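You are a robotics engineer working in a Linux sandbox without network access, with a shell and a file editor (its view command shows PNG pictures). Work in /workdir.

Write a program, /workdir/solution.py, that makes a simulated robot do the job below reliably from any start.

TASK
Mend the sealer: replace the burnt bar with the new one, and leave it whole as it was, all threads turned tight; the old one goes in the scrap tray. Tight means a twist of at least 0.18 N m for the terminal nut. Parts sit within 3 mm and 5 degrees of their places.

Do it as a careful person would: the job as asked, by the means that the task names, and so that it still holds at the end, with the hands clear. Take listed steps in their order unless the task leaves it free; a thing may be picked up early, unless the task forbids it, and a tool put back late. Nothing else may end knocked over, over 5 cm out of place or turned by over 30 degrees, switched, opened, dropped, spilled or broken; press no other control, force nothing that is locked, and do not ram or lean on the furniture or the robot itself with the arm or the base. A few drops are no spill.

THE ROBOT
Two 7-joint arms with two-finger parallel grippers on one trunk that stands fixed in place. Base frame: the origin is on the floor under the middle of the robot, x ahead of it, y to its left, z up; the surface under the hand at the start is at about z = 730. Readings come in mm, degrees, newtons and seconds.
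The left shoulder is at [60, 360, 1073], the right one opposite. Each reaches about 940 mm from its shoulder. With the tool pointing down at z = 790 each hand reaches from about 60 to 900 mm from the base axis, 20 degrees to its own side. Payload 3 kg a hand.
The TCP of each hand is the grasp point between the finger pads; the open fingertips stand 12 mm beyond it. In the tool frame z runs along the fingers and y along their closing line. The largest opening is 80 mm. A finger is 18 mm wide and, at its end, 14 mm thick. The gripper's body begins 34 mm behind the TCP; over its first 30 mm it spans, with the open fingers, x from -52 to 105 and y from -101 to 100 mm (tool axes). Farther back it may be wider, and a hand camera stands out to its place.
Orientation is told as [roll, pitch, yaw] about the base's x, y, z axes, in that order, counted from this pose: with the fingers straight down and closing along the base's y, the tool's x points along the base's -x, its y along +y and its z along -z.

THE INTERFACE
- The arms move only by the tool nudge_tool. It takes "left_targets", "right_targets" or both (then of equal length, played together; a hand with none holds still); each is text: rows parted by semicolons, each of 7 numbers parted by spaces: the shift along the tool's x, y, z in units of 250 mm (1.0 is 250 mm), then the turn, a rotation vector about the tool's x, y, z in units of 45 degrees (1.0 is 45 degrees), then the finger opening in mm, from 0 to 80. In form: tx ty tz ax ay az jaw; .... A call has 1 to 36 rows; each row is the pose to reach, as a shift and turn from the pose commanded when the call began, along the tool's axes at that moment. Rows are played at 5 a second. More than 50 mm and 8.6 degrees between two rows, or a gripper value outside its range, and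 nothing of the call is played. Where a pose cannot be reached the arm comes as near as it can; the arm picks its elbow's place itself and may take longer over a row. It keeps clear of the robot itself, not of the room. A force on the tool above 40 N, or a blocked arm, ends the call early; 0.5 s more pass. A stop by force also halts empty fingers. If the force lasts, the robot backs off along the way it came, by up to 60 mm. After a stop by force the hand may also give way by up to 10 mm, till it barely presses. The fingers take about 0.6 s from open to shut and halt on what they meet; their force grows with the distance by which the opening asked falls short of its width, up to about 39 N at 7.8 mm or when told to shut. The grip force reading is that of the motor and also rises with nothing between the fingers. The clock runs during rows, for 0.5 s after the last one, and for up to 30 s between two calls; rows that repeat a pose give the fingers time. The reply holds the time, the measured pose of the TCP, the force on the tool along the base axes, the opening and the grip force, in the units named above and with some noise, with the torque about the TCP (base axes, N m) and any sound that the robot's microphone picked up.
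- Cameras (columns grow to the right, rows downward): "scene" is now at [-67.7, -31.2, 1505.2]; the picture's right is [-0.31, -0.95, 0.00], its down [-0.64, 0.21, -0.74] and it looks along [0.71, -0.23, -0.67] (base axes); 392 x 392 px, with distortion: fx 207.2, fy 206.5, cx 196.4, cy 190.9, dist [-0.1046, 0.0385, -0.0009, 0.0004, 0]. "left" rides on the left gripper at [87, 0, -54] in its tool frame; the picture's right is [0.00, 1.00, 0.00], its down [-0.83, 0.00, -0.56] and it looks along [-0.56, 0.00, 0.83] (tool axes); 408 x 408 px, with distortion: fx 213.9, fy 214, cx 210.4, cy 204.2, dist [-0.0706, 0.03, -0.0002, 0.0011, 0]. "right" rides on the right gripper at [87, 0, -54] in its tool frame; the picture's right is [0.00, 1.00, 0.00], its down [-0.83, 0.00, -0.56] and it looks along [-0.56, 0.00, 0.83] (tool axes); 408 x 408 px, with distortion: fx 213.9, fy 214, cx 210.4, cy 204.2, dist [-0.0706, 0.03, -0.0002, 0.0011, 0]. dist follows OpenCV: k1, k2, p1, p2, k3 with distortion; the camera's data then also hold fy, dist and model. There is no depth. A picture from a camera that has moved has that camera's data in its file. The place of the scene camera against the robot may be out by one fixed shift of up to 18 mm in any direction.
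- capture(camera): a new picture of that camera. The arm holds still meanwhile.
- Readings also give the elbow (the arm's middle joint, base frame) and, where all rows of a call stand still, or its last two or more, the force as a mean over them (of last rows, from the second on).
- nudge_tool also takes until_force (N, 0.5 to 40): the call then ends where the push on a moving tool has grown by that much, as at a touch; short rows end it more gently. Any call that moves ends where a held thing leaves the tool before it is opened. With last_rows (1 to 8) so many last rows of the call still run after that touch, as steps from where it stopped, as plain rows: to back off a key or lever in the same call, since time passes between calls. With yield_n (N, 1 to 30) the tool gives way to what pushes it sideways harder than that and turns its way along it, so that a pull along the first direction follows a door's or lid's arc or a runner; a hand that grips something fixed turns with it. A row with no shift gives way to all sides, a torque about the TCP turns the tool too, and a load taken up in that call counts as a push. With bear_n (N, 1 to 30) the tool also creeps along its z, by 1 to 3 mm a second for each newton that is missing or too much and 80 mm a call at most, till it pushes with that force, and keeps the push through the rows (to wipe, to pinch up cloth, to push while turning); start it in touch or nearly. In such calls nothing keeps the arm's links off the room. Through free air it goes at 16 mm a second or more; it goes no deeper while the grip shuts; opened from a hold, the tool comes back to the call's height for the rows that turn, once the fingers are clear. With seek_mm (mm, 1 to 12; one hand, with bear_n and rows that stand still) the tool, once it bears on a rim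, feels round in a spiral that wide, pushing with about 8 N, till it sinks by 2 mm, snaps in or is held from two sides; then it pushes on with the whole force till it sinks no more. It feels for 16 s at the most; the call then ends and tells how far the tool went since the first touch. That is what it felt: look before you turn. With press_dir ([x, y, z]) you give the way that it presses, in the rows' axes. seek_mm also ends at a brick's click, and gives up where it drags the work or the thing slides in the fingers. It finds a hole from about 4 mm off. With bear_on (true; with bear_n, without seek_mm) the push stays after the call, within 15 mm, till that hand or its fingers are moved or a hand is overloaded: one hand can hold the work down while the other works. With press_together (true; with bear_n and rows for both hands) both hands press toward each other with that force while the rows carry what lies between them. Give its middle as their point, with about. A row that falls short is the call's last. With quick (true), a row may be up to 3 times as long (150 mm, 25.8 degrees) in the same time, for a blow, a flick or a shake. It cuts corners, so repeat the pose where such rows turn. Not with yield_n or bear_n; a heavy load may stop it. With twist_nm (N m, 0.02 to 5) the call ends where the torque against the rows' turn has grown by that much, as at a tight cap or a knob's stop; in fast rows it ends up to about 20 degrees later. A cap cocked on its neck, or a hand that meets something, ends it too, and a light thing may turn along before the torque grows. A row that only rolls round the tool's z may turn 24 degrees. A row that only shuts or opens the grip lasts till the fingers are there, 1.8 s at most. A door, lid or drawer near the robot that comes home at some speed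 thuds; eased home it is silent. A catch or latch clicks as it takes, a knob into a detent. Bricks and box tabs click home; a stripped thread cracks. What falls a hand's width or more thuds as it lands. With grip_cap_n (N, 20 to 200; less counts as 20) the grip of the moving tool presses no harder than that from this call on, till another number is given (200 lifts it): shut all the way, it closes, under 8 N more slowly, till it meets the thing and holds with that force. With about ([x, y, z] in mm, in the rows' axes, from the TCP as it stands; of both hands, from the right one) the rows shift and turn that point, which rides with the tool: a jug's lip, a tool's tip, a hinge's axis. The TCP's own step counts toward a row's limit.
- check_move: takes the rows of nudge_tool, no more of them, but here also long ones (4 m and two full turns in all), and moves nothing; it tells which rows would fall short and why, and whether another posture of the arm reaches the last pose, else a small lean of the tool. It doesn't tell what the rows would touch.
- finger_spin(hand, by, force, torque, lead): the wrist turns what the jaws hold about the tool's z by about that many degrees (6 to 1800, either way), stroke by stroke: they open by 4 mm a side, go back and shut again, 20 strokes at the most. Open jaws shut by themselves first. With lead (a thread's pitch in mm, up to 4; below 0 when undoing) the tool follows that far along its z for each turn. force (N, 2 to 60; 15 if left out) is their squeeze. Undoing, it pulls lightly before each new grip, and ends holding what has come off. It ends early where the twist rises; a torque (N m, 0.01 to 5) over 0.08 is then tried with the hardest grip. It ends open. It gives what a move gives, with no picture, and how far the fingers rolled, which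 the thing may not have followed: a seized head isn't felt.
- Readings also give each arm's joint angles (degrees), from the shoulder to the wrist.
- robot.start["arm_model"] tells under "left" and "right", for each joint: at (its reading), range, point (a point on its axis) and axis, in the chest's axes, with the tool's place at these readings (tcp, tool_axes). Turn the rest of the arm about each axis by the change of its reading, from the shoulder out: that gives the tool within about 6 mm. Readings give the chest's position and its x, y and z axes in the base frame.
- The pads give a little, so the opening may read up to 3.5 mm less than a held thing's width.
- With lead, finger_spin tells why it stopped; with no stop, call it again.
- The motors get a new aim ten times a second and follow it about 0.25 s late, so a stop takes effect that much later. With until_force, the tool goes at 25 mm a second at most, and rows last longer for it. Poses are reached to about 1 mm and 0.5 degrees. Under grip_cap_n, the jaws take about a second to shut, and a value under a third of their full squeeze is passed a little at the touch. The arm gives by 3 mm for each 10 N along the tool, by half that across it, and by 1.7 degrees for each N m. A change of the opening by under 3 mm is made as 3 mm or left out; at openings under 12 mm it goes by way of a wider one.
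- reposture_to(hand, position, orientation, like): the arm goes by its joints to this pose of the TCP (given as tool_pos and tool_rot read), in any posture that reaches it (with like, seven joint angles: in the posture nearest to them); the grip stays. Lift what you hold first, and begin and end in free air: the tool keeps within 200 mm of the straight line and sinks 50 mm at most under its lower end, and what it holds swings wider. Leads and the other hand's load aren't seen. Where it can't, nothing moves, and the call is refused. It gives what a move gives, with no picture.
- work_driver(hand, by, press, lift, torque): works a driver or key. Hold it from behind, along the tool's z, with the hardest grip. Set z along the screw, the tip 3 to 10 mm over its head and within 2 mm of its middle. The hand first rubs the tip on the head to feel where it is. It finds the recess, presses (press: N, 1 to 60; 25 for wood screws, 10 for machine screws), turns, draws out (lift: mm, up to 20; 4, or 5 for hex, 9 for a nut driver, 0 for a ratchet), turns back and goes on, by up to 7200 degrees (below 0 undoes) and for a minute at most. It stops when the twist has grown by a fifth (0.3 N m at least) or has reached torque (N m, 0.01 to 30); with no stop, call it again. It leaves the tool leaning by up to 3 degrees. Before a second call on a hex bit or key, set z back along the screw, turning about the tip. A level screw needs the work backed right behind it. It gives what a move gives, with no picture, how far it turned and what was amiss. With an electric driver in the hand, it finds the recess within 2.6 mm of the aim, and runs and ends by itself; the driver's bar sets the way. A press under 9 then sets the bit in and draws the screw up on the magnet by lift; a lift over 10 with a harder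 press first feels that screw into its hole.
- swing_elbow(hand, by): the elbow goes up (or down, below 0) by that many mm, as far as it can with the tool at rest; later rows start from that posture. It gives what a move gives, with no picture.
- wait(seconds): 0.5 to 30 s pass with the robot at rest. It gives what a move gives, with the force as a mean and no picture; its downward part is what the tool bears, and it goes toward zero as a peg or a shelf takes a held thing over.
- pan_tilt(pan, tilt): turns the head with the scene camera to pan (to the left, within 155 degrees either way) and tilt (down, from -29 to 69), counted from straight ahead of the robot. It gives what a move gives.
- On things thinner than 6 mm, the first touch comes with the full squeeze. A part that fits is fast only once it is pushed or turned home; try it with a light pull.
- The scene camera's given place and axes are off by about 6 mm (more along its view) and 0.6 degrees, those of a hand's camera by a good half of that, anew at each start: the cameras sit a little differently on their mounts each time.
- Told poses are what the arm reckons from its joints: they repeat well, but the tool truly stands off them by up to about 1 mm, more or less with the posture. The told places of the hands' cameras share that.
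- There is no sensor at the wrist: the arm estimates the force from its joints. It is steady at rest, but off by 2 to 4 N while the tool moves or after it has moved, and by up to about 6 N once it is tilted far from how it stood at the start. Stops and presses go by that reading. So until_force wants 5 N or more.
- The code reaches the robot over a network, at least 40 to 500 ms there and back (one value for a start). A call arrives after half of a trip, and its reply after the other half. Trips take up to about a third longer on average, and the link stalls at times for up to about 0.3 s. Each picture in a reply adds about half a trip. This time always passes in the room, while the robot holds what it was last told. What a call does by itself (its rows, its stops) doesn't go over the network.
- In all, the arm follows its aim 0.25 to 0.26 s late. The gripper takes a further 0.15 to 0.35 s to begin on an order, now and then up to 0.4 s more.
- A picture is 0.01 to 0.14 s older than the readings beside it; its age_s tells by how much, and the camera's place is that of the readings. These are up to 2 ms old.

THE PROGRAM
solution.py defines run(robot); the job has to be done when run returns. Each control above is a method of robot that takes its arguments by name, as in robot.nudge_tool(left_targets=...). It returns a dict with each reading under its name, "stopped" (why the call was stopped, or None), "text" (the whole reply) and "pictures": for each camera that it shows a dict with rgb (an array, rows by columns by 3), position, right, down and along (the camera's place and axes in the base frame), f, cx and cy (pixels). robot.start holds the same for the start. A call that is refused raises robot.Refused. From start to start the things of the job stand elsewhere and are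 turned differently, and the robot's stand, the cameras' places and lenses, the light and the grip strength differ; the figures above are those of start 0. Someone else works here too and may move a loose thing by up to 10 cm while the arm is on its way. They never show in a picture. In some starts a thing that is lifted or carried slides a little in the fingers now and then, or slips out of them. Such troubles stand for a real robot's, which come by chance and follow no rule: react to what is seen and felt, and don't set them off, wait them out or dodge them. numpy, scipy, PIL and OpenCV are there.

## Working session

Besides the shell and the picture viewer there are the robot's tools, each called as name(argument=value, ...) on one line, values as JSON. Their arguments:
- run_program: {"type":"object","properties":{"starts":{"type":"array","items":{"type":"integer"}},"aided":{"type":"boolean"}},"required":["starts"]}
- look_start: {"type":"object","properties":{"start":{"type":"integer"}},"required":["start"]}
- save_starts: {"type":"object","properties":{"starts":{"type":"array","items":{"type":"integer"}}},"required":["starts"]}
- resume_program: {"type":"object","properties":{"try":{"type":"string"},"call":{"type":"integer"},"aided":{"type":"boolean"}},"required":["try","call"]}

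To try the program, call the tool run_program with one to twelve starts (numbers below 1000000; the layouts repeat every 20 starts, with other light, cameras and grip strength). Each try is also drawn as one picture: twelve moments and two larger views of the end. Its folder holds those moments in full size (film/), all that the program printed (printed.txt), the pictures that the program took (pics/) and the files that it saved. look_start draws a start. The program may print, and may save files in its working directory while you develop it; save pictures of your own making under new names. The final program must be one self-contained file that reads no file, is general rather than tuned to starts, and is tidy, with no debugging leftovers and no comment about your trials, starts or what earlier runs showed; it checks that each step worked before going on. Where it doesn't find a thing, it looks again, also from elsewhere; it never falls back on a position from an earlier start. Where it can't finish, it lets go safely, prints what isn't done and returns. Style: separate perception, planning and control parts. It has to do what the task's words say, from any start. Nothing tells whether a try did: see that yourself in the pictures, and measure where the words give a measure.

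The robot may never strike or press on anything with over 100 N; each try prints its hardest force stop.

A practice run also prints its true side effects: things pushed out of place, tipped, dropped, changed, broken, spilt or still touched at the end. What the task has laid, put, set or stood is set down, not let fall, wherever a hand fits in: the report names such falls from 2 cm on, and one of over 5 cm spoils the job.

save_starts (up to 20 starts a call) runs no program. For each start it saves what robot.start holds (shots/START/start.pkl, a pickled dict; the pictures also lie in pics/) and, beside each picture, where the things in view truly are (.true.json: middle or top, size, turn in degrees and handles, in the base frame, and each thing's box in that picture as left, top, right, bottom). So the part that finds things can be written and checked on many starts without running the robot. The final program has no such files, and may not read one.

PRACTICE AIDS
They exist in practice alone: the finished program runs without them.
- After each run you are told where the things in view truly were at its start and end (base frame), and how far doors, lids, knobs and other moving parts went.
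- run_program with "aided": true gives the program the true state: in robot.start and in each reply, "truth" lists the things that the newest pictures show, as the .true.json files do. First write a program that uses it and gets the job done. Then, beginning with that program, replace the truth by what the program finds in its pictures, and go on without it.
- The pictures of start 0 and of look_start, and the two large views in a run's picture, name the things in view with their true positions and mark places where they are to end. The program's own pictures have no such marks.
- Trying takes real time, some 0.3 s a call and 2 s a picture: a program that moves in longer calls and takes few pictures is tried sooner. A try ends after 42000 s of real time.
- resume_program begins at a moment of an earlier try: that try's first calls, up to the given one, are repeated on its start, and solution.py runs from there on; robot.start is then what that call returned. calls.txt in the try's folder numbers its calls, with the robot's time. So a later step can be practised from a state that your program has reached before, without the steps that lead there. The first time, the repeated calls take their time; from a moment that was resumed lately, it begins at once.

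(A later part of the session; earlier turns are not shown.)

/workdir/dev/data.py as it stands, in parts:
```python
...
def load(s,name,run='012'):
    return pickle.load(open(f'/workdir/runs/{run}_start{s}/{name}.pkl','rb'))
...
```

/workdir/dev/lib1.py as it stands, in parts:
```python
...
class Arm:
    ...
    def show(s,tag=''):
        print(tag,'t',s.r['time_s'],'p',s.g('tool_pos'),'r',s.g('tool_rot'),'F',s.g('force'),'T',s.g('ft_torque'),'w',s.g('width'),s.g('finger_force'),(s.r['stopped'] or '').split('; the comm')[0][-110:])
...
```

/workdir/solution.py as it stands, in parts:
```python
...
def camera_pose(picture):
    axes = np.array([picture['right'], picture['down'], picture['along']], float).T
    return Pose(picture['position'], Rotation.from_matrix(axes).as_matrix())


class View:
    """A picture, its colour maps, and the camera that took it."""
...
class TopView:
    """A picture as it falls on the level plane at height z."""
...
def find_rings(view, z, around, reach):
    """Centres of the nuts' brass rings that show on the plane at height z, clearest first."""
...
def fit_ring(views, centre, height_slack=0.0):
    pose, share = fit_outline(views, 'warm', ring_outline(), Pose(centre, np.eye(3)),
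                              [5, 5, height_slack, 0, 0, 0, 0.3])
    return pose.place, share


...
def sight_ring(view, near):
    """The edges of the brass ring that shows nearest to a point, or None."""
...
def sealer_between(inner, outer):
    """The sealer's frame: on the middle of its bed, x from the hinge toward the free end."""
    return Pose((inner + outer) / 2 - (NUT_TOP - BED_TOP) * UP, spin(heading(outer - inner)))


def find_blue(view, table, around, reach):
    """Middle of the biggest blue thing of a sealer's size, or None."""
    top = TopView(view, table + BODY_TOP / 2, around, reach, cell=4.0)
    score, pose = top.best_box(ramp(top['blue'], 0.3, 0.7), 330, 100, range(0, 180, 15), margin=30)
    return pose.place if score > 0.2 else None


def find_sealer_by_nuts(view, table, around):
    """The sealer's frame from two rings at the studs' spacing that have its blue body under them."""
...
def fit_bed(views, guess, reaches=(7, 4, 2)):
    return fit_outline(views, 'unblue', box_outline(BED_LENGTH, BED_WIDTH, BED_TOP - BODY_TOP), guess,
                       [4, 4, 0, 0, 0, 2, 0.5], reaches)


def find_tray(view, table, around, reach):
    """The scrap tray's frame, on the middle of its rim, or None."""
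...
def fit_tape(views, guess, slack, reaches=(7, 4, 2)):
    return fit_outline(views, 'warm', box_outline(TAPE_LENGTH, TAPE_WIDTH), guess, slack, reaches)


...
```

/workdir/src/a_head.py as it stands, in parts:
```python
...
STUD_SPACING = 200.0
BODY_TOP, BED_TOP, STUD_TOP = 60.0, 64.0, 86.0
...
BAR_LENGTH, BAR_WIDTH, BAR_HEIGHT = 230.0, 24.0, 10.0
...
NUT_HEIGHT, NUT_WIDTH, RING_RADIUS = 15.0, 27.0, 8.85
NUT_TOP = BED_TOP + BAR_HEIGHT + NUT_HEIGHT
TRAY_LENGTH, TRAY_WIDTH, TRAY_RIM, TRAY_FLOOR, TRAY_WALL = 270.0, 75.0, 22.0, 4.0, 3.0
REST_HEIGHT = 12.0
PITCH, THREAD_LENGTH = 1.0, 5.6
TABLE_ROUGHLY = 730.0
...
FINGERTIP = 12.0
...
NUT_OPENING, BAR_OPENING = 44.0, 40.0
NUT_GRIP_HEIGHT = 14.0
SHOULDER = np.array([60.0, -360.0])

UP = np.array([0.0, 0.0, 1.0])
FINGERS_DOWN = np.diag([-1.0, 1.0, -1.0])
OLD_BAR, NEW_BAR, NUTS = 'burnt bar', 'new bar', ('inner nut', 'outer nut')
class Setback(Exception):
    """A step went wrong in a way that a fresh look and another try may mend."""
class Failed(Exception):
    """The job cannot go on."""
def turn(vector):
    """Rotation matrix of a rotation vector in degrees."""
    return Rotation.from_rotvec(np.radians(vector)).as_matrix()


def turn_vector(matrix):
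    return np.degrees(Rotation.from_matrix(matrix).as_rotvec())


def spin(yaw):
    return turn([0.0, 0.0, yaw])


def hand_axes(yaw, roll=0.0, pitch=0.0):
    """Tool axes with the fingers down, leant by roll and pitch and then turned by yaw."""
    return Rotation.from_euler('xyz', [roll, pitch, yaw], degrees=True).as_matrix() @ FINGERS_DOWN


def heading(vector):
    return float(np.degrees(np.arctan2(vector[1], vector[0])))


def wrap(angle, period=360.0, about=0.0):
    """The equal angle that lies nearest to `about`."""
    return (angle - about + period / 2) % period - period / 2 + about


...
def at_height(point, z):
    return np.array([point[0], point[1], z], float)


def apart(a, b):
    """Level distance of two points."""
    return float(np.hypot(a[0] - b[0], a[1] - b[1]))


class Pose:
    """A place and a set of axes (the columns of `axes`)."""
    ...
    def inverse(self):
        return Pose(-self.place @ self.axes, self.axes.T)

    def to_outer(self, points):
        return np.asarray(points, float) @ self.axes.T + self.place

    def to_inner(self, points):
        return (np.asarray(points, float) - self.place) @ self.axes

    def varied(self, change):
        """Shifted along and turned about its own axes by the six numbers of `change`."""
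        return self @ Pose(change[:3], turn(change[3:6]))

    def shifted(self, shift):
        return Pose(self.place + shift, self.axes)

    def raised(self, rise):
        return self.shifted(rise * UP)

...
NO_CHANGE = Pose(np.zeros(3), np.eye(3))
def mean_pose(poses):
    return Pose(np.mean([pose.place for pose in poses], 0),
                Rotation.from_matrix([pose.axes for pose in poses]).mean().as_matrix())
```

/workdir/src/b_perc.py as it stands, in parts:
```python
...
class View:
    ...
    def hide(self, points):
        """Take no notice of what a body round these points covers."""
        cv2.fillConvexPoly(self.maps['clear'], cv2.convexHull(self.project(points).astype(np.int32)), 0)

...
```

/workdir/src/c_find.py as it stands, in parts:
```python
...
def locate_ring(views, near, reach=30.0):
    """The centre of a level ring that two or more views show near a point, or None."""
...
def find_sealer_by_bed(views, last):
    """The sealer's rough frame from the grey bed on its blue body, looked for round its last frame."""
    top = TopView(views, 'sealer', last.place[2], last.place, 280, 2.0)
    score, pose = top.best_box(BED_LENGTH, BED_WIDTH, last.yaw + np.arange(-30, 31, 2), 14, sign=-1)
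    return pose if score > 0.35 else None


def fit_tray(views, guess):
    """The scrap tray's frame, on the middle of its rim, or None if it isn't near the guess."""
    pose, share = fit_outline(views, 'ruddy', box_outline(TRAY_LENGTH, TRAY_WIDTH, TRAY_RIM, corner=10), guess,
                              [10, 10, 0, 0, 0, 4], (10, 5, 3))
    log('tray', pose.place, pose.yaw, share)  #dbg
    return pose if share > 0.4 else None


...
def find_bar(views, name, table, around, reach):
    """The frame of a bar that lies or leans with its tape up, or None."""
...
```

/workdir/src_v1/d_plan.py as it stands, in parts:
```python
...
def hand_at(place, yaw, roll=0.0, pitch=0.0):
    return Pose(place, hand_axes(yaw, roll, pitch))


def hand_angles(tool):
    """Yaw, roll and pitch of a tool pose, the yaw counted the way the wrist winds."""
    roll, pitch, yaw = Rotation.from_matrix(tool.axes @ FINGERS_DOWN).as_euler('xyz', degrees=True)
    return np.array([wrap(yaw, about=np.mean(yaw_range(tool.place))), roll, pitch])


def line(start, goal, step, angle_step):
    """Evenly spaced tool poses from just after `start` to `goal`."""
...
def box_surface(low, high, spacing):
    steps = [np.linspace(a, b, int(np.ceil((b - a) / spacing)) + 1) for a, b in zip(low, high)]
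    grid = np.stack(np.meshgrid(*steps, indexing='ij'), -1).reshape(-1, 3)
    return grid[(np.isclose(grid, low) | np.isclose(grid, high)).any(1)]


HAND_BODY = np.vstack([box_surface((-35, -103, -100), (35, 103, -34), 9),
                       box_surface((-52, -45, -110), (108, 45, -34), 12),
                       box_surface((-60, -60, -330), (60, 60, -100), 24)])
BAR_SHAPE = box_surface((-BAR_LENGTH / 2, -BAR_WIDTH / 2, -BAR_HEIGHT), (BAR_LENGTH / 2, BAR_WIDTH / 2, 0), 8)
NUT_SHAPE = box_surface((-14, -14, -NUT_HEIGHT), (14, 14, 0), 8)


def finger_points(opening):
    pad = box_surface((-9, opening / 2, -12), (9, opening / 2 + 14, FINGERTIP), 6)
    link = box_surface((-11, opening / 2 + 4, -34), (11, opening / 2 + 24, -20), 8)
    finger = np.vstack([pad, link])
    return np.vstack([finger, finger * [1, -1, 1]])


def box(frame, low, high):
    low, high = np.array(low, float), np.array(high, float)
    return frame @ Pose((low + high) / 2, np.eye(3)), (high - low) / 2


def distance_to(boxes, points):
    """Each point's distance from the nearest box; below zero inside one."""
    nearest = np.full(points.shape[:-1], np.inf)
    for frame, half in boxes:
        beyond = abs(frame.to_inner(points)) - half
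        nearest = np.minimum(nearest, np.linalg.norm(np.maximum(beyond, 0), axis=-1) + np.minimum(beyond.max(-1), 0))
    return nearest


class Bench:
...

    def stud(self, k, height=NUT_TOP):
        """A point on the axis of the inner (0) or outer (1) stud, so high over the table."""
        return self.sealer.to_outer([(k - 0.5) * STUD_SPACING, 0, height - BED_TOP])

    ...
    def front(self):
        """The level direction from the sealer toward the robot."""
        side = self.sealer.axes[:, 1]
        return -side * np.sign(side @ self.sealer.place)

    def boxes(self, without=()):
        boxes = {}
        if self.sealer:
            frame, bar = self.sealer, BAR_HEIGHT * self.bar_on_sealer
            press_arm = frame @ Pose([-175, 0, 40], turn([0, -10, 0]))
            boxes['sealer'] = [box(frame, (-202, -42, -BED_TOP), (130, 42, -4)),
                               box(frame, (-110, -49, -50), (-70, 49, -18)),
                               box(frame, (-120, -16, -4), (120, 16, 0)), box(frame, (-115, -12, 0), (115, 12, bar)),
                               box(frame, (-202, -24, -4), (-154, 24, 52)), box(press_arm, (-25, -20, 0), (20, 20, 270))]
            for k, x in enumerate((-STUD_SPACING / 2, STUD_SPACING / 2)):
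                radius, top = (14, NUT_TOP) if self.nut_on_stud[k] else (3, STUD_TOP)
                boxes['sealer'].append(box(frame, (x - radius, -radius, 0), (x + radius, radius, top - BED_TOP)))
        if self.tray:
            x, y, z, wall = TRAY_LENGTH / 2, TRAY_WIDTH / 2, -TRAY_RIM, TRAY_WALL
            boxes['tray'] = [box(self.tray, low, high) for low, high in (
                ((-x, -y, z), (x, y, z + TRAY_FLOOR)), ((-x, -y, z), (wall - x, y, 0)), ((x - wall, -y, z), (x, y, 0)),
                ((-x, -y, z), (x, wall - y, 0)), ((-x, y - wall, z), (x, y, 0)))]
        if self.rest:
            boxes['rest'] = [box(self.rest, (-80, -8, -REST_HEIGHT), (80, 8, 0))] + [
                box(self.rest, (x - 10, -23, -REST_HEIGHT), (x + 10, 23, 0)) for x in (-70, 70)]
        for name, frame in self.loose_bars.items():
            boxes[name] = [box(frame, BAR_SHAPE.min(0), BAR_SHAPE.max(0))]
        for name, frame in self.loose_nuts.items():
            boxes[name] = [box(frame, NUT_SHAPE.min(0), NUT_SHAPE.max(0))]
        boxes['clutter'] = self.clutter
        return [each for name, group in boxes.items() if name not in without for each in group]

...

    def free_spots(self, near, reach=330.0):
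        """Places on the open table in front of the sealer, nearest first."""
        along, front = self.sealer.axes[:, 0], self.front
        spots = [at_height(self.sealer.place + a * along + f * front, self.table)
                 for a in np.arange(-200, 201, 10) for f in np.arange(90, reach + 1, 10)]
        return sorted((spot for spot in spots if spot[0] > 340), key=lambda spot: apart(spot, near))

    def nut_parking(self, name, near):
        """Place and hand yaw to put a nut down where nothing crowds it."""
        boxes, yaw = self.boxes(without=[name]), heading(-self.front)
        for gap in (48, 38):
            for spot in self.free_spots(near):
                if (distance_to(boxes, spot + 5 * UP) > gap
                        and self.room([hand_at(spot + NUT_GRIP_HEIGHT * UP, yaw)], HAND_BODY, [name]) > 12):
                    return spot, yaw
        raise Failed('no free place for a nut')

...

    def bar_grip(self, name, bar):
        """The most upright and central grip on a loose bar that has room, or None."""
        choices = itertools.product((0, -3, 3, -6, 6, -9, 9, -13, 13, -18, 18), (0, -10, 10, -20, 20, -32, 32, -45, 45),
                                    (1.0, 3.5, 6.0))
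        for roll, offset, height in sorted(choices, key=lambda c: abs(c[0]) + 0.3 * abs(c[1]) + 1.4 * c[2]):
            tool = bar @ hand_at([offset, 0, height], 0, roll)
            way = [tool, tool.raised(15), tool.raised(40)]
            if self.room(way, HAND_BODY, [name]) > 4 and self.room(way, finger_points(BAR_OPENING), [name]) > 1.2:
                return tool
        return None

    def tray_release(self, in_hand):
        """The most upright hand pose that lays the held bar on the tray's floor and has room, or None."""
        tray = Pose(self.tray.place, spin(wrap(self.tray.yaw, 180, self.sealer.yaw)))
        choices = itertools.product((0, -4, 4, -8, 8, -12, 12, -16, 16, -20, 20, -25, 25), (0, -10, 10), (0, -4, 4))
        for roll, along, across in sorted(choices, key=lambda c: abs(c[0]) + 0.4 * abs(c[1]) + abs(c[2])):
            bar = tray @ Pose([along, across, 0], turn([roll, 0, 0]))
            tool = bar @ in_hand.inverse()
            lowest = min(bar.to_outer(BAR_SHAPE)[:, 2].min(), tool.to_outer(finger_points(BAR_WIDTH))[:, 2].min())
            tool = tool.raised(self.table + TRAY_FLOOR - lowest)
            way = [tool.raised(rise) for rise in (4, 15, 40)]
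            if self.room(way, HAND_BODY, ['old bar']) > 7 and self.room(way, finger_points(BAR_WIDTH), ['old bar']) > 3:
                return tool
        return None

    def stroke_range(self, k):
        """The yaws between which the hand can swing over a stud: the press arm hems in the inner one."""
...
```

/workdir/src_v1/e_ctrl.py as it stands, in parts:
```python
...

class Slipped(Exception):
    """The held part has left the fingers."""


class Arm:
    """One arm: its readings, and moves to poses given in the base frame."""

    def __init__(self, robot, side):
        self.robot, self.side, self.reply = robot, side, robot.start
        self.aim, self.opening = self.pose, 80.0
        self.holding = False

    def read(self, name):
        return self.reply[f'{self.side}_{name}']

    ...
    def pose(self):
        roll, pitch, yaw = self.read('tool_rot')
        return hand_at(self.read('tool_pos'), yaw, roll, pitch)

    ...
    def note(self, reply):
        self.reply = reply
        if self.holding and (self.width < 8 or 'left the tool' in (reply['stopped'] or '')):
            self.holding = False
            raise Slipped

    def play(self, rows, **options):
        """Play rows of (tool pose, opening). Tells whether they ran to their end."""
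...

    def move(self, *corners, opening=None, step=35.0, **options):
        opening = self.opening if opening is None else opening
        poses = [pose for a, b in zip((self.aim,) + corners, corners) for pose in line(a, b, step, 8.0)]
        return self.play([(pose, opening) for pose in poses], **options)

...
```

```bash
cd /workdir && python3 - <<'E'
p='src/d_plan.py'; s=open(p).read()
s=s.replace('''NUT_SHAPE = box_surface((-14, -14, -NUT_HEIGHT), (14, 14, 0), 8)
''','''NUT_SHAPE = box_surface((-14, -14, -NUT_HEIGHT), (14, 14, 0), 8)
SHAPES = {OLD_BAR: BAR_SHAPE, NEW_BAR: BAR_SHAPE, NUTS[0]: NUT_SHAPE, NUTS[1]: NUT_SHAPE}
''')
a=s.index('def distance_to'); b=s.index('    def stud(')
s=s[:a]+'''def distances(boxes, points):
    """Each point's distance (columns) from each box (rows); below zero inside it."""
    beyond = np.array([abs(frame.to_inner(points)) - half for frame, half in boxes])
    return np.linalg.norm(np.maximum(beyond, 0), axis=-1) + np.minimum(beyond.max(-1), 0)


class Bench:
    """What is known of the things on the table, and the room that they leave."""

    def __init__(self):
        self.table = TABLE_ROUGHLY
        self.sealer = self.tray = self.rest = None
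        self.mounted = {OLD_BAR, *NUTS}
        self.loose = {}

'''+s[b:]
a=s.index('    def boxes('); b=s.index('    def free_spots')
s=s[:a]+'''    def in_tray(self, name):
        """Whether a loose part lies on the tray's floor."""
        if name not in self.loose:
            return False
        x, y, z = self.tray.to_inner(self.loose[name].to_outer(SHAPES[name])).T
        return abs(x).max() < TRAY_LENGTH / 2 + 2 and abs(y).max() < TRAY_WIDTH / 2 + 2 and z.mean() < -4

    def _sealer_boxes(self):
        """The sealer with what is mounted on it, its raised press arm, and the leaflet that leans behind it."""
        frame, bar = self.sealer, BAR_HEIGHT * bool(self.mounted & {OLD_BAR, NEW_BAR})
        press_arm = frame @ Pose([-175, 0, 40], turn([0, -10, 0]))
        leaflet = Pose(at_height(frame.place - 50 * self.front, self.table), spin(heading(-self.front)) @ turn([0, 36, 0]))
        boxes = [box(frame, (-202, -42, -BED_TOP), (130, 42, -4)), box(frame, (-110, -49, -50), (-70, 49, -18)),
                 box(frame, (-120, -16, -4), (120, 16, 0)), box(frame, (-115, -12, 0), (115, 12, bar)),
                 box(frame, (-202, -24, -4), (-154, 24, 52)), box(press_arm, (-25, -20, 0), (20, 20, 270)),
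                 box(leaflet, (0, -380, 0), (40, 600, 330))]
        for nut, x in zip(NUTS, (-STUD_SPACING / 2, STUD_SPACING / 2)):
            radius, top = (14, NUT_TOP + THREAD_LENGTH) if nut in self.mounted else (3, STUD_TOP)
            boxes.append(box(frame, (x - radius, -radius, 0), (x + radius, radius, top - BED_TOP)))
        return boxes

    def boxes(self, without=None):
        """All things on the table as boxes, but for one loose part."""
        boxes = self._sealer_boxes() if self.sealer else []
        if self.tray:
            x, y, z, wall = TRAY_LENGTH / 2, TRAY_WIDTH / 2, -TRAY_RIM, TRAY_WALL
            boxes += [box(self.tray, low, high) for low, high in (
                ((-x, -y, z), (x, y, z + TRAY_FLOOR)), ((-x, -y, z), (wall - x, y, 0)), ((x - wall, -y, z), (x, y, 0)),
                ((-x, -y, z), (x, wall - y, 0)), ((-x, y - wall, z), (x, y, 0)))]
        if self.rest:
            boxes += [box(self.rest, (-80, -8, -REST_HEIGHT), (80, 8, 0))]
            boxes += [box(self.rest, (x - 10, -23, -REST_HEIGHT), (x + 10, 23, 0)) for x in (-70, 70)]
        return boxes + [box(frame, SHAPES[name].min(0), SHAPES[name].max(0))
                        for name, frame in self.loose.items() if name != without]

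    def solids(self, without=None):
        return self.boxes(without) + [box(Pose(self.table * UP, np.eye(3)), (250, -2000, -50), (2000, 2000, 0))]

    def room(self, tools, points, without=None):
        """The least distance that points fixed to the tool keep from all things at these poses."""
        solids = self.solids(without)
        return min(distances(solids, tool.to_outer(points)).min() for tool in tools)

    def route(self, start, goal, points, margin=12.0):
        """Corner poses of the shortest way over and round all things, or None.

        A thing that is nearer than the margin at an end of the way may be as near close to that end.
        """
        solids = self.solids()
        gaps = [distances(solids, end.to_outer(points)).min(1) - 0.5 for end in (start, goal)]
        low, back = max(start.place[2], goal.place[2]), self.front if self.sealer else -np.eye(3)[0]
        ways = [[goal]]
        for rise, out, late in itertools.product((0, 8, 20, 40, 70, 110, 160), (0, 50, 110, 190), (0, 1)):
            first, last = (Pose(at_height(end.place, low + rise), end.axes) for end in (start, goal))
            corner = Pose((last if late else first).place + out * back, (first if late else last).axes)
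            ways.append([first, last, goal] if not out else
                        [first, first.shifted(out * back), corner, last.shifted(out * back), last, goal])

        def length(way):
            return sum(np.linalg.norm(b.place - a.place) for a, b in zip([start] + way, way))

        def free(pose):
            need = np.minimum(*(gap + 0.12 * apart(pose.place, end.place) for gap, end in zip(gaps, (start, goal))))
            return (distances(solids, pose.to_outer(points)).min(1) >= np.minimum(need, margin)).all()
        for way in sorted(ways, key=length):
            if all(free(pose) for a, b in zip([start] + way, way) for pose in line(a, b, 8, 6)):
                return way
        return None

'''+s[b:]
a=s.index('    def free_spots'); b=s.index('    def bar_grip')
s=s[:a]+'''    def free_spots(self, near):
        """Places on the table in front of the sealer, nearest first."""
        spots = [at_height(self.sealer.place + along * self.sealer.axes[:, 0] + out * self.front, self.table)
                 for along in range(-240, 171, 10) for out in range(90, 341, 10)]
        return sorted((spot for spot in spots if spot[0] > 330), key=lambda spot: apart(spot, near))

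    def parking(self, name, near):
        """Frame for a part on the open table, where nothing crowds it and an upright hand can take it."""
        shape, boxes = SHAPES[name], self.boxes(name)
        axes = spin(heading(-self.front)) if name in NUTS else self.sealer.axes
        for gap in (34, 24):
            for spot in self.free_spots(near):
                frame = Pose(spot - shape[:, 2].min() * UP, axes)
                if (distances(boxes, frame.to_outer(shape)).min() > gap
                        and self.room([frame @ hand_at(0 * UP, 0)], HAND_BODY, name) > 10):
                    return frame
        raise Failed(f'there is no free place for the {name}')

'''+s[b:]
s=s.replace("HAND_BODY, [name])","HAND_BODY, name)").replace("finger_points(BAR_OPENING), [name])","finger_points(BAR_OPENING), name)").replace(", ['old bar'])",")")
open(p,'w').write(s)

p='src/e_ctrl.py'; s=open(p).read()
s=s.replace('''class Slipped(Exception):
    """The held part has left the fingers."""


''','')
s=s.replace("        self.holding = False\n\n    def read","        self.load = self.in_hand = None\n\n    def read")
s=s.replace('''        if self.holding and (self.width < 8 or 'left the tool' in (reply['stopped'] or '')):
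            self.holding = False
            raise Slipped
''','''        if self.load and (self.width < 5 or 'left the tool' in (reply['stopped'] or '')):
            name, self.load = self.load, None
            raise Setback(f'the {name} slipped out of the fingers')
''')
a=s.index('    def move(')
s=s[:a]+'''    def move(self, *corners, opening=None, step=12.0, **options):
        """Go straight from corner to corner, pausing at each. Tells whether the tool got there."""
        opening = self.opening if opening is None else opening
        poses = [pose for a, b in zip((self.aim,) + corners, corners) for pose in line(a, b, step, 8.0) + [b]]
        return self.play([(pose, opening) for pose in poses[:-1]], **options)

    def feel(self, goal, step=4.0, force=8.0):
        """Go to a pose slowly. Tells whether a touch ended the move."""
        return not self.move(goal, step=step, until_force=force)

    def approach(self, goal, tolerance=0.3):
        """Go to a pose slowly, touching nothing, and trim until the measured place agrees with it."""
        if self.feel(goal):
            raise Setback('the hand touched something where it expected room')
        for _ in range(4):
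            if apart(self.pose.place, goal.place) > tolerance:
                self.move(goal)

    def seek(self):
        """Bear down lightly and feel round till the held part sinks."""
        self.play([(self.aim, self.opening)] * 2, bear_n=8, seek_mm=4)
        self.aim = self.pose

    def set_opening(self, opening):
        self.load = None
        self.play([(self.aim, opening)] * 2)

    def grip(self, name, frame, widths):
        """Shut the fingers on a part that is thought to stand at a frame."""
        self.set_opening(0.0)
        if not widths[0] < self.width < widths[1]:
            raise Setback(f'the fingers missed the {name}')
        self.load, self.in_hand = name, self.pose.inverse() @ frame

    def strokes(self, centre, yaws, count, feed):
        """Turn a nut by gripping, swinging from one yaw to the other, opening and swinging back."""
        rows, now = [], self.aim
        for k in range(count):
            ready = hand_at(centre + k * feed * UP, yaws[0])
            rows += [(now, 35.0)] + [(pose, 35.0) for pose in line(Pose(ready.place, now.axes), ready, 1, 23)]
            now = hand_at(ready.place + feed * UP, yaws[1])
            rows += [(ready, 0.0)] + [(pose, 0.0) for pose in line(ready, now, 1, 23)]
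        self.load = None
        if not self.play(rows):
            raise Setback('the hand was stopped while it turned a nut')

    def tighten(self, centre, yaws, most):
        """Turn a nut in small steps till the twist, read at rest, has grown enough. Tells whether it has."""
        twists, steps = [], np.arange(yaws[0] - TWIST_STEP, yaws[1], -TWIST_STEP)
        while len(twists) * TWIST_STEP < most:
            self.strokes(centre, (yaws[0], yaws[0]), 1, 0.0)
            for yaw in steps:
                self.play([(hand_at(centre, yaw), 0.0)])
                twists.append(self.read('ft_torque')[2])
                if len(twists) > 3 and np.mean(twists[-3:]) > min(np.median(twists[:-3]), 0.2) + FIRM_TWIST:
                    log('tight', len(twists), np.median(twists), np.std(twists[:-6]), np.max(twists[:-6] or [0]), np.array(twists[-8:]))  #dbg
                    return True
        log('not tight', np.array(twists[-30:]))  #dbg
        return False
'''
s=s.replace("class Arm:","TWIST_STEP, FIRM_TWIST = 5.0, 0.28\n\n\nclass Arm:")
s+='''

class Hand:
    """The right arm with its camera, moving among the things on the bench."""

    def __init__(self, robot, bench):
        self.robot, self.bench, self.arm = robot, bench, Arm(robot, 'right')
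        self.correction, self.mounts = NO_CHANGE, []

    def _load_points(self):
        return self.arm.in_hand.to_outer(SHAPES[self.arm.load])

    def travel(self, goal, opening=None):
        """Go to a pose by a free way. Empty fingers take the given opening."""
        arm, bench = self.arm, self.bench
        if opening is not None and not arm.load:
            arm.opening = opening
        points = [HAND_BODY, finger_points(max(arm.width, arm.opening))] + ([self._load_points()] if arm.load else [])
        way = bench.route(arm.aim, goal, np.vstack(points))
        if way is None:
            raise Setback('there is no free way for the hand')
        high = min(arm.aim.place[2], goal.place[2]) > bench.table + 240
        if not arm.move(*way, step=25.0 if high else 12.0):
            raise Setback('the hand met something on its way')

    def look(self, stand=None, opening=None):
        """A view from the hand's camera, taken where it is or after going to a stand."""
        if stand is not None:
            self.travel(stand, opening)
        picture = self.robot.capture(camera='right')['pictures']['right']
        told = camera_pose(picture)
        self.mounts.append(self.arm.pose.inverse() @ told)
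        return View(picture, self.correction, told @ mean_pose(self.mounts).inverse(), self.arm.width)

    def look_past_load(self, stand):
        view = self.look(stand, 80.0)
        if self.arm.load:
            view.hide(view.tool.to_outer(self._load_points() * [1, 1.25, 1]))
        return view
'''
open(p,'w').write(s)
E
cat > src/f_job.py <<'E'


# ============================================================================ the job

# Stands for looking over the bench, round by round: along the sealer, in front of it, yaw, pitch.
SURVEY_ROUNDS = (((-130, 170, 0, 10), (110, 170, 0, 10), (0, 70, 0, 25)),
                 ((-260, 210, 15, 10), (-40, 280, 0, 15), (220, 200, -10, 10)),
                 ((-60, 130, 40, 20), (60, 130, -40, 20), (-80, 220, 0, 30)))


class Surveyor:
    """Moves the camera to find things, and notes them on the bench."""

    def __init__(self, hand):
        self.hand, self.arm, self.bench = hand, hand.arm, hand.bench

    def over_sealer(self, along, height, yaw, out=0.0, pitch=0.0):
        """A hand pose over the sealer's middle line, or so far out in front. Yaw 0 faces the sealer."""
        bench = self.bench
        place = bench.sealer.to_outer([along, 0, height - BED_TOP]) + out * bench.front
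        return hand_at(place, heading(-bench.front) + yaw, 0, pitch)

    def find_sealer(self):
        bench = self.bench
        scene = View(self.hand.robot.capture(camera='scene')['pictures']['scene'])
        blue = find_blue(scene, bench.table, (620, -100), 450)
        stands = [(x, y) for x in (450, 380) for y in (-180, -330, -30)]
        if blue is not None:
            stands = [(blue[0] - back, blue[1] + aside) for back, aside in ((175, 10), (175, 60), (220, -30))] + stands
        for x, y in stands:
            view = self.hand.look(hand_at((x, y, bench.table + 300), 0), 80.0)
            sealer = find_sealer_by_nuts(view, bench.table, (x + 150, y))
            if sealer:
                bench.sealer = sealer
                return
        raise Failed('the sealer with its two nuts was not found')

    def calibrate(self):
        """Look at the nuts from several sides and touch one: gives the camera's mount and the sealer's frame."""
        hand, arm, bench, sightings = self.hand, self.arm, self.bench, []

        def sight(along, rise, yaw, *nuts):
            view = hand.look(self.over_sealer(along, NUT_TOP + rise, yaw), 60.0)
            sightings.extend((k, edges) for k in nuts for edges in [sight_ring(view, bench.stud(k))] if edges)

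        def adjust(least):
            if len(sightings) < least:
                raise Setback('the nuts were not seen well enough')
            correction, centres, share = calibrate(sightings, [bench.stud(0), bench.stud(1)])
            log('calibrated', len(sightings), share, apart(*centres), correction.place, sealer_between(*centres).place, sealer_between(*centres).yaw)  #dbg
            if share < 0.7:
                raise Setback('the views of the nuts do not agree')
            hand.correction, bench.sealer = correction, sealer_between(*centres)

        sight(0, 80, 0, 0, 1)
        adjust(2)
        sight(100, 35, 0, 1)
        sight(-13, 45, 90, 0)
        sight(100, 35, 90, 1)
        adjust(4)
        arm.set_opening(0.0)
        on_nut = self.over_sealer(100, NUT_TOP + FINGERTIP, 90)
        if arm.feel(on_nut.raised(10)) or not arm.feel(on_nut.raised(-10), step=1.0, force=6.0):
            raise Setback('the nut was not felt where it was seen')
        rise = arm.pose.place[2] - on_nut.place[2]
        bench.table, bench.sealer = bench.table + rise, bench.sealer.raised(rise)
        arm.move(arm.aim.raised(10))
        arm.set_opening(60.0)
        sight(100, 5, 90, 1)
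        sight(100, 5, -30, 1)
        sight(13, 45, -80, 1)
        sight(-100, 5, -75, 0)
        adjust(6)

    def measure_sealer(self):
        """Measure the sealer's frame afresh, from close above both ends of its bed."""
        bench = self.bench
        views = [self.hand.look(self.over_sealer(along, BED_TOP + 62, yaw), 60.0) for along, yaw in ((25, -85), (-25, 90))]
        frame = fit_bed(views, bench.sealer) or fit_bed(views, find_sealer_by_bed(views, bench.sealer) or bench.sealer)
        if frame is None:
            raise Setback('the bed of the sealer was not seen')
        bench.sealer = frame

    def sight_nut(self, k):
        """The centre of the ring of the nut on a stud, from both ends of the hand's swing there."""
        hand, arm, bench = self.hand, self.arm, self.bench
        place = bench.stud(k, NUT_TOP + THREAD_LENGTH + 4)
        yaws = sorted(bench.stroke_range(k), key=lambda yaw: abs(yaw - hand_angles(arm.aim)[0]))
        if apart(arm.aim.place, place) > 5:
            hand.travel(hand_at(place + 18 * UP, yaws[0]), NUT_OPENING)
        views = []
        for yaw in yaws:
            arm.opening = NUT_OPENING
            if arm.feel(hand_at(place, yaw)):
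                raise Setback('the hand touched something over the stud')
            views.append(hand.look())
        centre = locate_ring(views, bench.stud(k, NUT_TOP + THREAD_LENGTH / 2))
        log('nut on stud', k, centre is not None and centre - bench.stud(k))  #dbg
        if centre is None or apart(centre, place) > 7:
            raise Setback(f'the {NUTS[k]} was not seen on its stud')
        return centre

    def survey(self):
        """Look over the bench, from more and more sides, till all things are found."""
        views, height = [], 170 if self.arm.load else 290
        for stands in SURVEY_ROUNDS:
            views += [self.hand.look_past_load(self.over_sealer(along, height, yaw, out, pitch))
                      for along, out, yaw, pitch in stands]
            missing = self._note_things(views)
            if not missing:
                return
        raise Failed(f'not found: {", ".join(missing)}')

    def _note_things(self, views):
        """Note where the views show the things. Gives the names of those that they don't show."""
        bench, missing = self.bench, []
        sealer = find_sealer_by_bed(views, bench.sealer)
        log('sealer by bed', sealer and (sealer.place - bench.sealer.place, sealer.yaw))  #dbg
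        if sealer and apart(sealer.place, bench.sealer.place) > 20:
            bench.sealer = sealer
        middle = bench.sealer.place + 150 * bench.front
        tray = find_tray(views, bench.table, middle, 450)
        bench.tray = tray or bench.tray
        if tray is None:
            missing.append('scrap tray')
        for name in {OLD_BAR, NEW_BAR} - bench.mounted - {self.arm.load}:
            frame = find_bar(views, name, bench.table, middle, 400)
            if frame is None:
                missing.append(name)
                continue
            bench.loose[name] = frame
            if name == NEW_BAR and bench.rest is None:
                bench.rest = Pose(at_height(frame.place, bench.table + REST_HEIGHT), spin(frame.yaw))
        rings = [place for _, place in TopView(views, 'brass', bench.table + NUT_HEIGHT, middle, 330, 1.5).spots(RING_RADIUS, 2, 0.3)]
        log('rings', rings)  #dbg
        for name in set(NUTS) - bench.mounted - {self.arm.load}:
            if name not in bench.loose:
                missing.append(name)
        return missing


class Job:
    """The steps of the repair. Each can be begun again from whatever state a setback has left."""

    def __init__(self, robot):
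        self.bench = Bench()
        self.hand = Hand(robot, self.bench)
        self.arm, self.surveyor = self.hand.arm, Surveyor(self.hand)
        self.seats, self.tight = {}, set()

    # ---- loose parts

    def set_down(self, tool, opening, early):
        """Lower the held part till it rests, let go and rise. It may rest so much earlier than planned."""
        arm = self.arm
        self.hand.travel(tool.raised(early + 8))
        touched = arm.feel(tool.raised(-5), step=1.5, force=6.0)
        log('set down', arm.load, touched, arm.pose.place - tool.place)  #dbg
        if arm.pose.place[2] > tool.place[2] + early:
            raise Setback(f'something is in the way of the {arm.load}')
        self.bench.loose[arm.load] = arm.pose @ arm.in_hand
        arm.set_opening(opening)
        arm.move(tool.raised(30))

    def park(self):
        """Set the held part down on the open table."""
        arm, name = self.arm, self.arm.load
        frame = self.bench.parking(name, arm.aim.place)
        self.set_down(frame @ arm.in_hand.inverse(), NUT_OPENING if name in NUTS else BAR_OPENING, 7)
        self.bench.loose[name] = frame

    def fetch_nut(self, name):
        arm, bench = self.arm, self.bench
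        nut = bench.loose[name]
        view = self.hand.look(hand_at(nut.place + 28 * UP, nut.yaw), NUT_OPENING)
        centre = next((fit_ring(view, ring, 0) for ring in find_rings(view, nut.place[2], nut.place, 25)), None)
        if centre is None:
            raise Setback(f'the {name} is not where it was')
        arm.approach(hand_at(at_height(centre, bench.table + NUT_GRIP_HEIGHT), nut.yaw))
        arm.grip(name, Pose(centre, nut.axes), NUT_WIDTHS)
        del bench.loose[name]
        arm.move(arm.aim.raised(12))

    def fetch_bar(self, name):
        arm, bench = self.arm, self.bench
        bar = bench.loose[name]
        if abs(wrap(bar.yaw - bench.sealer.yaw)) > 90:
            bar = bar.varied([0, 0, 0, 0, 0, 180])
        tool = bench.bar_grip(name, bar)
        if tool is None:
            raise Failed(f'the {name} lies where the hand cannot take it')
        view = self.hand.look(tool.raised(40), BAR_OPENING)
        bar, share = fit_tape([view], name, bar, [4, 4, 2, 2, 1, 2], (16, 8, 4, 3))
        log('bar at', bar.place, bar.yaw, bar.tilt, share)  #dbg
        tool = bench.bar_grip(name, bar)
        if share < 0.6 or tool is None:
            raise Setback(f'the {name} is not where it was')
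        arm.move(tool.raised(35))
        arm.approach(tool, 0.6)
        arm.grip(name, bar, BAR_WIDTHS)
        del bench.loose[name]
        arm.move(arm.aim.raised(12))

    # ---- taking apart

    def unscrew(self, k):
        """Turn a nut off its stud and lift it."""
        arm, bench = self.arm, self.bench
        yaws = bench.stroke_range(k)
        feed = PITCH * (yaws[1] - yaws[0]) / 360
        top = self.surveyor.sight_nut(k)
        free = self.seats.setdefault(k, top[2]) + THREAD_LENGTH
        arm.approach(hand_at(top - 0.5 * UP, hand_angles(arm.aim)[0]))
        arm.strokes(top - 0.5 * UP, yaws, int(np.ceil((max(free - top[2], 0) + 0.7) / feed)), feed)
        arm.set_opening(NUT_OPENING)
        top = self.surveyor.sight_nut(k)
        yaw = bench.nut_yaw(k)
        arm.approach(hand_at(top - UP, yaw))
        arm.grip(NUTS[k], Pose(top, spin(yaw)), NUT_WIDTHS)
        bench.mounted.remove(NUTS[k])
        if arm.feel(arm.aim.raised(14), step=2.0, force=6.0):
            arm.set_opening(NUT_OPENING)
            bench.mounted.add(NUTS[k])
            raise Setback(f'the {NUTS[k]} is not off its thread')

    def take_off_nut(self, k):
        if NUTS[k] in self.bench.mounted:
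            self.unscrew(k)
        if self.arm.load:
            self.park()

    def lift_old_bar(self):
        arm, bench = self.arm, self.bench
        self.surveyor.measure_sealer()
        bar = bench.sealer.raised(BAR_HEIGHT)
        tool = bar @ hand_at(3.8 * UP, 0)
        self.hand.travel(tool.raised(25), BAR_OPENING)
        arm.approach(tool)
        arm.grip(OLD_BAR, bar, BAR_WIDTHS)
        bench.mounted.remove(OLD_BAR)
        if arm.feel(tool.raised(31), step=3.0, force=10.0):
            arm.feel(tool, step=2.0)
            arm.set_opening(BAR_OPENING)
            bench.mounted.add(OLD_BAR)
            raise Setback('the burnt bar is stuck on the studs')

    def lay_in_tray(self):
        arm, bench = self.arm, self.bench
        for _ in range(2):
            tool = bench.tray_release(arm.in_hand)
            if tool is None:
                raise Failed('the hand has no room over the scrap tray')
            if apart(tool.place, arm.aim.place) < 70:
                break
            tray = fit_tray([self.hand.look_past_load(tool.raised(70).shifted(-45 * bench.sealer.axes[:, 0]))], bench.tray)
            if tray is None:
                raise Setback('the scrap tray is not where it was')
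            bench.tray = tray
        self.set_down(tool, 31.0, 13)

    def scrap_old_bar(self):
        bench = self.bench
        if OLD_BAR in bench.mounted:
            self.lift_old_bar()
        elif bench.in_tray(OLD_BAR):
            return
        elif not self.arm.load:
            self.fetch_bar(OLD_BAR)
        self.lay_in_tray()
        self.surveyor.survey()
        if not bench.in_tray(OLD_BAR):
            raise Setback('the burnt bar does not lie in the scrap tray')

    # ---- putting together

    def see_bar_in_hand(self):
        """Measure how the new bar sits between the fingers. Gives the angle by which it has tipped."""
        view, before = self.hand.look(), self.arm.in_hand
        frame, share = fit_tape([view], NEW_BAR, view.tool @ before, [4, 1, 3, 3, 4, 1], (24, 10, 4, 3))
        log('bar in hand', view.tool.to_inner(frame.place), turn_vector(FINGERS_DOWN @ view.tool.axes.T @ frame.axes), share)  #dbg
        if share < 0.7:
            self.arm.move(self.arm.aim.raised(15))
            self.park()
            raise Setback('the new bar was not seen well between the fingers')
        self.arm.in_hand = view.tool.inverse() @ frame
        return (before.inverse() @ self.arm.in_hand).tilt

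    def thread_bar_on_studs(self):
        """Bring both holes of the held bar over the studs. Gives the hand's pose that would seat it."""
        arm, seat, depth = self.arm, self.bench.sealer.raised(BAR_HEIGHT), STUD_TOP - BED_TOP
        self.see_bar_in_hand()
        self.hand.travel(seat.raised(depth + 10) @ arm.in_hand.inverse())
        for along, across in ((0, 0), (0, 0), (0.9, 0), (-0.9, 0), (0, 0.9), (0, -0.9)):
            self.see_bar_in_hand()
            tool = seat.varied([along, across, 0, 0, 0, 0]) @ arm.in_hand.inverse()
            arm.move(tool.raised(depth + 5))
            arm.approach(tool.raised(depth + 2))
            touched = arm.feel(tool.raised(depth - 5), step=1.0, force=6.0)
            log('bar try', along, across, touched, seat.to_inner((arm.pose @ arm.in_hand).place))  #dbg
            if not touched and self.see_bar_in_hand() < 1.0:
                return tool
            arm.move(tool.raised(depth + 8))
        self.park()
        raise Setback('the new bar did not go on the studs')

    def fit_new_bar(self):
        arm, bench = self.arm, self.bench
        if NEW_BAR not in bench.mounted:
            if not arm.load:
                self.surveyor.measure_sealer()
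                self.fetch_bar(NEW_BAR)
            tool = self.thread_bar_on_studs()
            arm.feel(tool.raised(-2), step=1.5, force=9.0)
            log('seated', arm.pose.place - tool.place)  #dbg
            arm.set_opening(BAR_OPENING)
            bench.mounted.add(NEW_BAR)
            arm.move(tool.raised(35))
        seat = bench.sealer.raised(BAR_HEIGHT)
        view = self.hand.look(seat.raised(40) @ hand_at(0 * UP, 0), 60.0)
        frame, share = fit_tape([view], NEW_BAR, seat, [2, 2, 4, 0, 3, 1], (12, 6, 3))
        log('lies', seat.to_inner(frame.place), frame.tilt, share)  #dbg
        if share < 0.6 or np.linalg.norm(frame.place - seat.place) > 3 or frame.tilt > 1.5:
            bench.mounted.remove(NEW_BAR)
            raise Setback('the new bar does not lie flat on the bed')

    def set_nut_on_stud(self, k):
        arm, bench = self.arm, self.bench
        on_tip = Pose(bench.stud(k, STUD_TOP + NUT_HEIGHT), spin(bench.nut_yaw(k)))
        view = self.hand.look(on_tip.raised(10) @ arm.in_hand.inverse())
        expected = (view.tool @ arm.in_hand).place
        centre = next((fit_ring(view, ring, 3) for ring in find_rings(view, expected[2], expected, 15)), None)
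        log('nut in hand', arm.in_hand.place, centre is not None and view.tool.to_inner(centre))  #dbg
        if centre is not None:
            arm.in_hand = Pose(view.tool.to_inner(centre), arm.in_hand.axes)
            tool = on_tip @ arm.in_hand.inverse()
            arm.approach(tool.raised(4))
            arm.seek()
            log('seek', arm.pose.place - tool.place)  #dbg
            if arm.pose.place[2] < tool.place[2] - 4 and apart(arm.pose.place, tool.place) < 6:
                arm.set_opening(NUT_OPENING)
                bench.mounted.add(NUTS[k])
                return
            arm.move(tool.raised(12))
        self.park()
        raise Setback(f'the {NUTS[k]} did not go on its stud')

    def screw_down(self, k):
        arm = self.arm
        yaws = self.bench.stroke_range(k)[::-1]
        feed, last = PITCH * (yaws[0] - yaws[1]) / 360, np.inf
        while True:
            top = self.surveyor.sight_nut(k)
            count = int(min(top[2] - self.seats[k] - 0.8, 3.0) / feed)
            if top[2] > last:
                raise Setback(f'the {NUTS[k]} does not go down its thread')
            arm.approach(hand_at(top - 0.5 * UP, hand_angles(arm.aim)[0]))
            if count < 1:
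                break
            arm.strokes(top - 0.5 * UP, yaws, count, -feed)
            arm.set_opening(NUT_OPENING)
            last = top[2] - count * feed + 1.5
        firm = arm.tighten(top - UP, yaws, 2.2 * 360)
        arm.set_opening(NUT_OPENING)
        if not firm or abs(self.surveyor.sight_nut(k)[2] - self.seats[k]) > 1.2:
            raise Setback(f'the {NUTS[k]} is not tight')
        self.tight.add(k)
        arm.move(arm.aim.raised(18))

    def fit_nut(self, k):
        if NUTS[k] not in self.bench.mounted:
            if not self.arm.load:
                self.surveyor.measure_sealer()
                self.fetch_nut(NUTS[k])
            self.set_nut_on_stud(k)
        self.screw_down(k)

    # ---- the whole

    def get_ready(self):
        self.surveyor.find_sealer()
        self.surveyor.calibrate()
        self.surveyor.measure_sealer()  #dbg
        self.surveyor.survey()

    def clear_hand(self):
        """Rise out of whatever the hand is in."""
        arm = self.arm
        if not arm.load:
            arm.set_opening(max(arm.width, NUT_OPENING))
        arm.feel(arm.aim.raised(25), force=12.0)

    def attempt(self, step, *arguments, tries=6):
        """Do a step. After a setback, look over the bench and take the step up again."""
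        for number in range(tries):
            try:
                if number:
                    self.clear_hand()
                    if self.bench.tray:
                        self.surveyor.survey()
                return step(*arguments)
            except Setback as setback:
                print(f'Setback: {setback}.')
        raise Failed('trying again did not help')

    def mend(self):
        left = Arm(self.hand.robot, 'left')
        left.move(Pose([420, 330, 1080], left.aim.axes), step=30.0)
        self.attempt(self.get_ready)
        for k in (0, 1):
            self.attempt(self.take_off_nut, k)
        self.attempt(self.scrap_old_bar)
        self.attempt(self.fit_new_bar)
        for k in (1, 0):
            self.attempt(self.fit_nut, k)
        self.surveyor.survey()


def run(robot):
    Job(robot).mend()
E
python3 - <<'E'
p='/workdir/src/d_plan.py'; s=open(p).read()
s+='''
    def nut_yaw(self, k):
        """The hand's yaw for lifting a nut off a stud and for setting it on."""
        yaws = self.stroke_range(k)
        return np.mean(yaws) if k == 1 else yaws[1]
'''
open(p,'w').write(s)
p='/workdir/src/a_head.py'; s=open(p).read()
s=s.replace("NUT_GRIP_HEIGHT = 14.0\n","NUT_WIDTHS, BAR_WIDTHS = (23.5, 29.0), (20.5, 27.0)\nNUT_GRIP_HEIGHT = 14.0\n")
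open(p,'w').write(s)
E
cat > dev/shim.py <<'E'


# ---- development only
import pickle as _pickle, traceback as _tb, sys as _sys
np.set_printoptions(precision=2, suppress=True, linewidth=220)
_print = print
def _fmt(x):
    if isinstance(x, (float, np.floating)): return '%.2f' % x
    if isinstance(x, (tuple, list)): return '(' + ' '.join(_fmt(y) for y in x) + ')'
    return str(x)
def log(*a): _print('   #', *[_fmt(x) for x in a], file=_S.log, flush=True)
def print(*a):
    _print('[%d %.0fs]' % (_S.n, _S.last['time_s']), *a); log('!!', *a)
class _Spy:
    def __init__(s, robot):
        s._r = robot; s.start = robot.start; s.Refused = robot.Refused; s.n = 0; s.log = open('trace.txt', 'w'); s.job = None; s.last = robot.start; s.hook = None
    def __getattr__(s, name):
        f = getattr(s._r, name)
        def call(**kw):
            fr = _sys._getframe(1); names = []
            while fr is not None and len(names) < 9:
                if fr.f_code.co_name not in ('play', 'move', 'call', 'run', '_run', 'mend', 'attempt', '<listcomp>', '<genexpr>', '<module>') and fr.f_code.co_filename == call.__code__.co_filename: names.append(fr.f_code.co_name)
                fr = fr.f_back
            if s.hook and name == 'nudge_tool': kw = s.hook(kw, names) or kw
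            r = f(**kw)
            if name == 'check_move': return r
            s.n += 1; full = r
            if name == 'capture': r = dict(s.last, **{k: r.get(k) for k in ('pictures', 'truth', 'stopped')}, text='')
            s.last = r
            opt = {k: v for k, v in kw.items() if 'targets' not in k}
            st = (r.get('stopped') or '').split('; the comm')[0][-70:]
            known = ('time_s', 'left_', 'right_', 'chest', 'head pan', 'right joints', 'left joints', 'stopped')
            x = [l[:200] for l in r['text'].split('\n') if l and not l.startswith(known)]
            _print(s.n, '%.1f' % r['time_s'], name[:5], '<'.join(names[:4]), opt or '', r['right_tool_pos'], r['right_tool_rot'], 'F', r['right_force'], 'T', r['right_ft_torque'][2], 'w', r['right_width'], st, x or '', file=s.log, flush=True)
            if name == 'capture':
                j = s.job; P = lambda p: p and (p.place, p.axes); ro, pi, ya = r['right_tool_rot']
                _pickle.dump(dict(pic=r['pictures'][kw['camera']], p=np.array(r['right_tool_pos']), R=hand_axes(ya, ro, pi),
                                  w=r['right_width'], truth=r.get('truth'), corr=j and P(j.hand.correction), table=j and j.bench.table,
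                                  sealer=j and P(j.bench.sealer), who=names, tray=j and P(j.bench.tray), rest=j and P(j.bench.rest), mounted=j and set(j.bench.mounted),
                                  loose=j and {k: P(v) for k, v in j.bench.loose.items()}, load=j and j.arm.load, in_hand=j and P(j.arm.in_hand)), open('c%03d.pkl' % s.n, 'wb'))
            return full
        return call
_run = run
_init = Job.__init__
def _spy_init(self, robot):
    _init(self, robot); robot.job = self
Job.__init__ = _spy_init
def run(robot):
    global _S
    _S = _Spy(robot)
    try:
        globals().get('_experiment', _run)(_S)
    except Exception:
        print(_tb.format_exc()[-330:]); log(_tb.format_exc())
E
cat > dev/build.sh <<'E'
#!/bin/bash
# build.sh final | dev [extra files]
cd /workdir
if [ "$1" = final ]; then cat src/[a-g]_*.py | grep -v '#dbg$' > solution.py; else shift; cat src/[a-g]_*.py dev/shim.py "$@" > solution.py; fi
python3 -m py_compile solution.py && wc -l solution.py; python3 -m pyflakes solution.py 2>/dev/null
E
dev/build.sh dev
cat > /tmp/t9.py <<'E'
exec(open('/workdir/dev/common.py').read())
import time
def layout(s):
    T={}
    for f in glob.glob(f'/workdir/shots/{s}/pics/*.true.json'):
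        for t in json.load(open(f))['things']: T.setdefault(t['name'],t)
    B=Bench(); B.sealer=Pose(at_height(np.array(T['bag sealer']['centre'][:2])+[3,36],794),spin(90))
    t=T['scrap tray']; B.tray=Pose(at_height(t['centre'],752),spin(t['yaw']+180))
    t=T['new bar']; bar=Pose(at_height(t['centre'],752),spin(t['yaw']+180)); B.rest=bar.raised(-10); B.loose[NEW_BAR]=bar
    return B
def OS(B,along,h,yaw,out=0,pitch=0): return hand_at(B.sealer.to_outer([along,0,h-BED_TOP])+out*B.front,heading(-B.front)+yaw,0,pitch)
if __name__=='__main__':
  for s in range(20):
    B=layout(s); t0=time.time(); out=[]; E=np.vstack([HAND_BODY,finger_points(60)])
    def R(a,b,pts):
        w=B.route(a,b,pts); out.append('X' if w is None else str(len(w))+('' if len(w)==1 else '+%d'%(w[0].place[2]-max(a.place[2],b.place[2]))))
    seq=[OS(B,0,300,0,175),OS(B,0,NUT_TOP+80,0),OS(B,100,NUT_TOP+35,0),OS(B,-13,NUT_TOP+45,90),OS(B,100,NUT_TOP+35,90),OS(B,100,NUT_TOP+5,90),OS(B,100,NUT_TOP+5,-30),OS(B,13,NUT_TOP+45,-80),OS(B,-100,NUT_TOP+5,-75),OS(B,25,126,-85),OS(B,-25,126,90),OS(B,-130,290,0,170,10),OS(B,110,290,0,170,10),OS(B,0,290,0,70,25),hand_at(B.stud(0,NUT_TOP+27.6),B.stroke_range(0)[1])]
    if s<2:
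        for a,b in zip(seq,seq[1:]): R(a,b,E)
    ih=hand_at(-UP,0).inverse(); N=np.vstack([HAND_BODY,finger_points(27),ih.to_outer(NUT_SHAPE)]); out.append('|')
    for k in (0,1):
        B.mounted.remove(NUTS[k]); a=hand_at(B.stud(k,NUT_TOP+18.6),B.nut_yaw(k)); f=B.parking(NUTS[k],a.place); R(a,(f@ih.inverse()).raised(15),N); B.loose[NUTS[k]]=f
        R((f@ih.inverse()).raised(30),OS(B,25,126,-85),E)
    B.mounted.remove(OLD_BAR); ih=hand_at(3.8*UP,0).inverse(); t=B.tray_release(ih); P=np.vstack([HAND_BODY,finger_points(24),ih.to_outer(BAR_SHAPE)]); out.append('|')
    st=t.raised(70).shifted(-45*B.sealer.axes[:,0]); R(B.sealer.raised(41)@ih.inverse(),st,P); R(st,t.raised(21),P)
    bar=B.loose.pop(NEW_BAR); g=B.bar_grip(NEW_BAR,bar); ih=g.inverse()@bar; P=np.vstack([HAND_BODY,finger_points(24),ih.to_outer(BAR_SHAPE)]); R(g.raised(12),B.sealer.raised(42)@ih.inverse(),P)
    print(s,' '.join(out),'%.1fs'%(time.time()-t0))
E
python3 /tmp/t9.py
```

```text
1308 solution.py
0 1 1 1 1 1 3+20 3+0 1 1 1 3+0 1 1 1 | 3+8 1 3+8 1 | 6+8 1 3+8 4.2s
1 1 1 1 1 1 3+20 3+0 1 1 1 3+0 1 1 1 | 6+8 6+0 3+8 3+0 | 6+8 1 3+8 6.0s
2 | 3+8 1 3+8 1 | 6+8 1 3+8 1.9s
3 | 3+8 1 3+8 1 | 6+8 1 3+8 2.2s
4 | 3+8 1 3+8 1 | 6+8 1 3+8 3.0s
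5 | 3+8 3+0 3+8 3+0 | 6+8 3+0 3+8 1.9s
6 | 3+8 1 3+8 3+0 | 6+8 1 3+8 2.7s
7 | 3+8 3+0 3+8 1 | 6+40 1 3+8 2.3s
8 | 3+8 3+0 3+8 3+0 | 6+8 X 3+8 8.3s
9 | 3+8 3+0 3+8 3+0 | 6+8 1 3+8 2.9s
10 | 6+8 6+0 3+8 1 | 6+8 1 3+8 3.0s
11 | 3+8 1 3+8 1 | 6+8 3+0 3+8 3.0s
12 | 3+8 3+0 3+8 3+0 | 6+8 1 3+8 1.9s
13 | 3+8 3+0 3+8 3+0 | 6+8 X 3+8 11.8s
14 | 3+8 1 3+8 1 | 6+8 1 3+8 2.0s
15 | 3+8 1 3+8 3+0 | 6+8 1 3+8 2.8s
16 | 3+8 1 3+8 1 | 6+8 1 3+8 1.9s
17 | 3+8 1 3+8 1 | 6+8 1 3+8 1.9s
18 | 3+8 1 3+8 1 | 6+8 1 3+8 2.1s
19 | 3+8 3+0 3+8 3+0 | 6+8 1 3+8 2.7s
```

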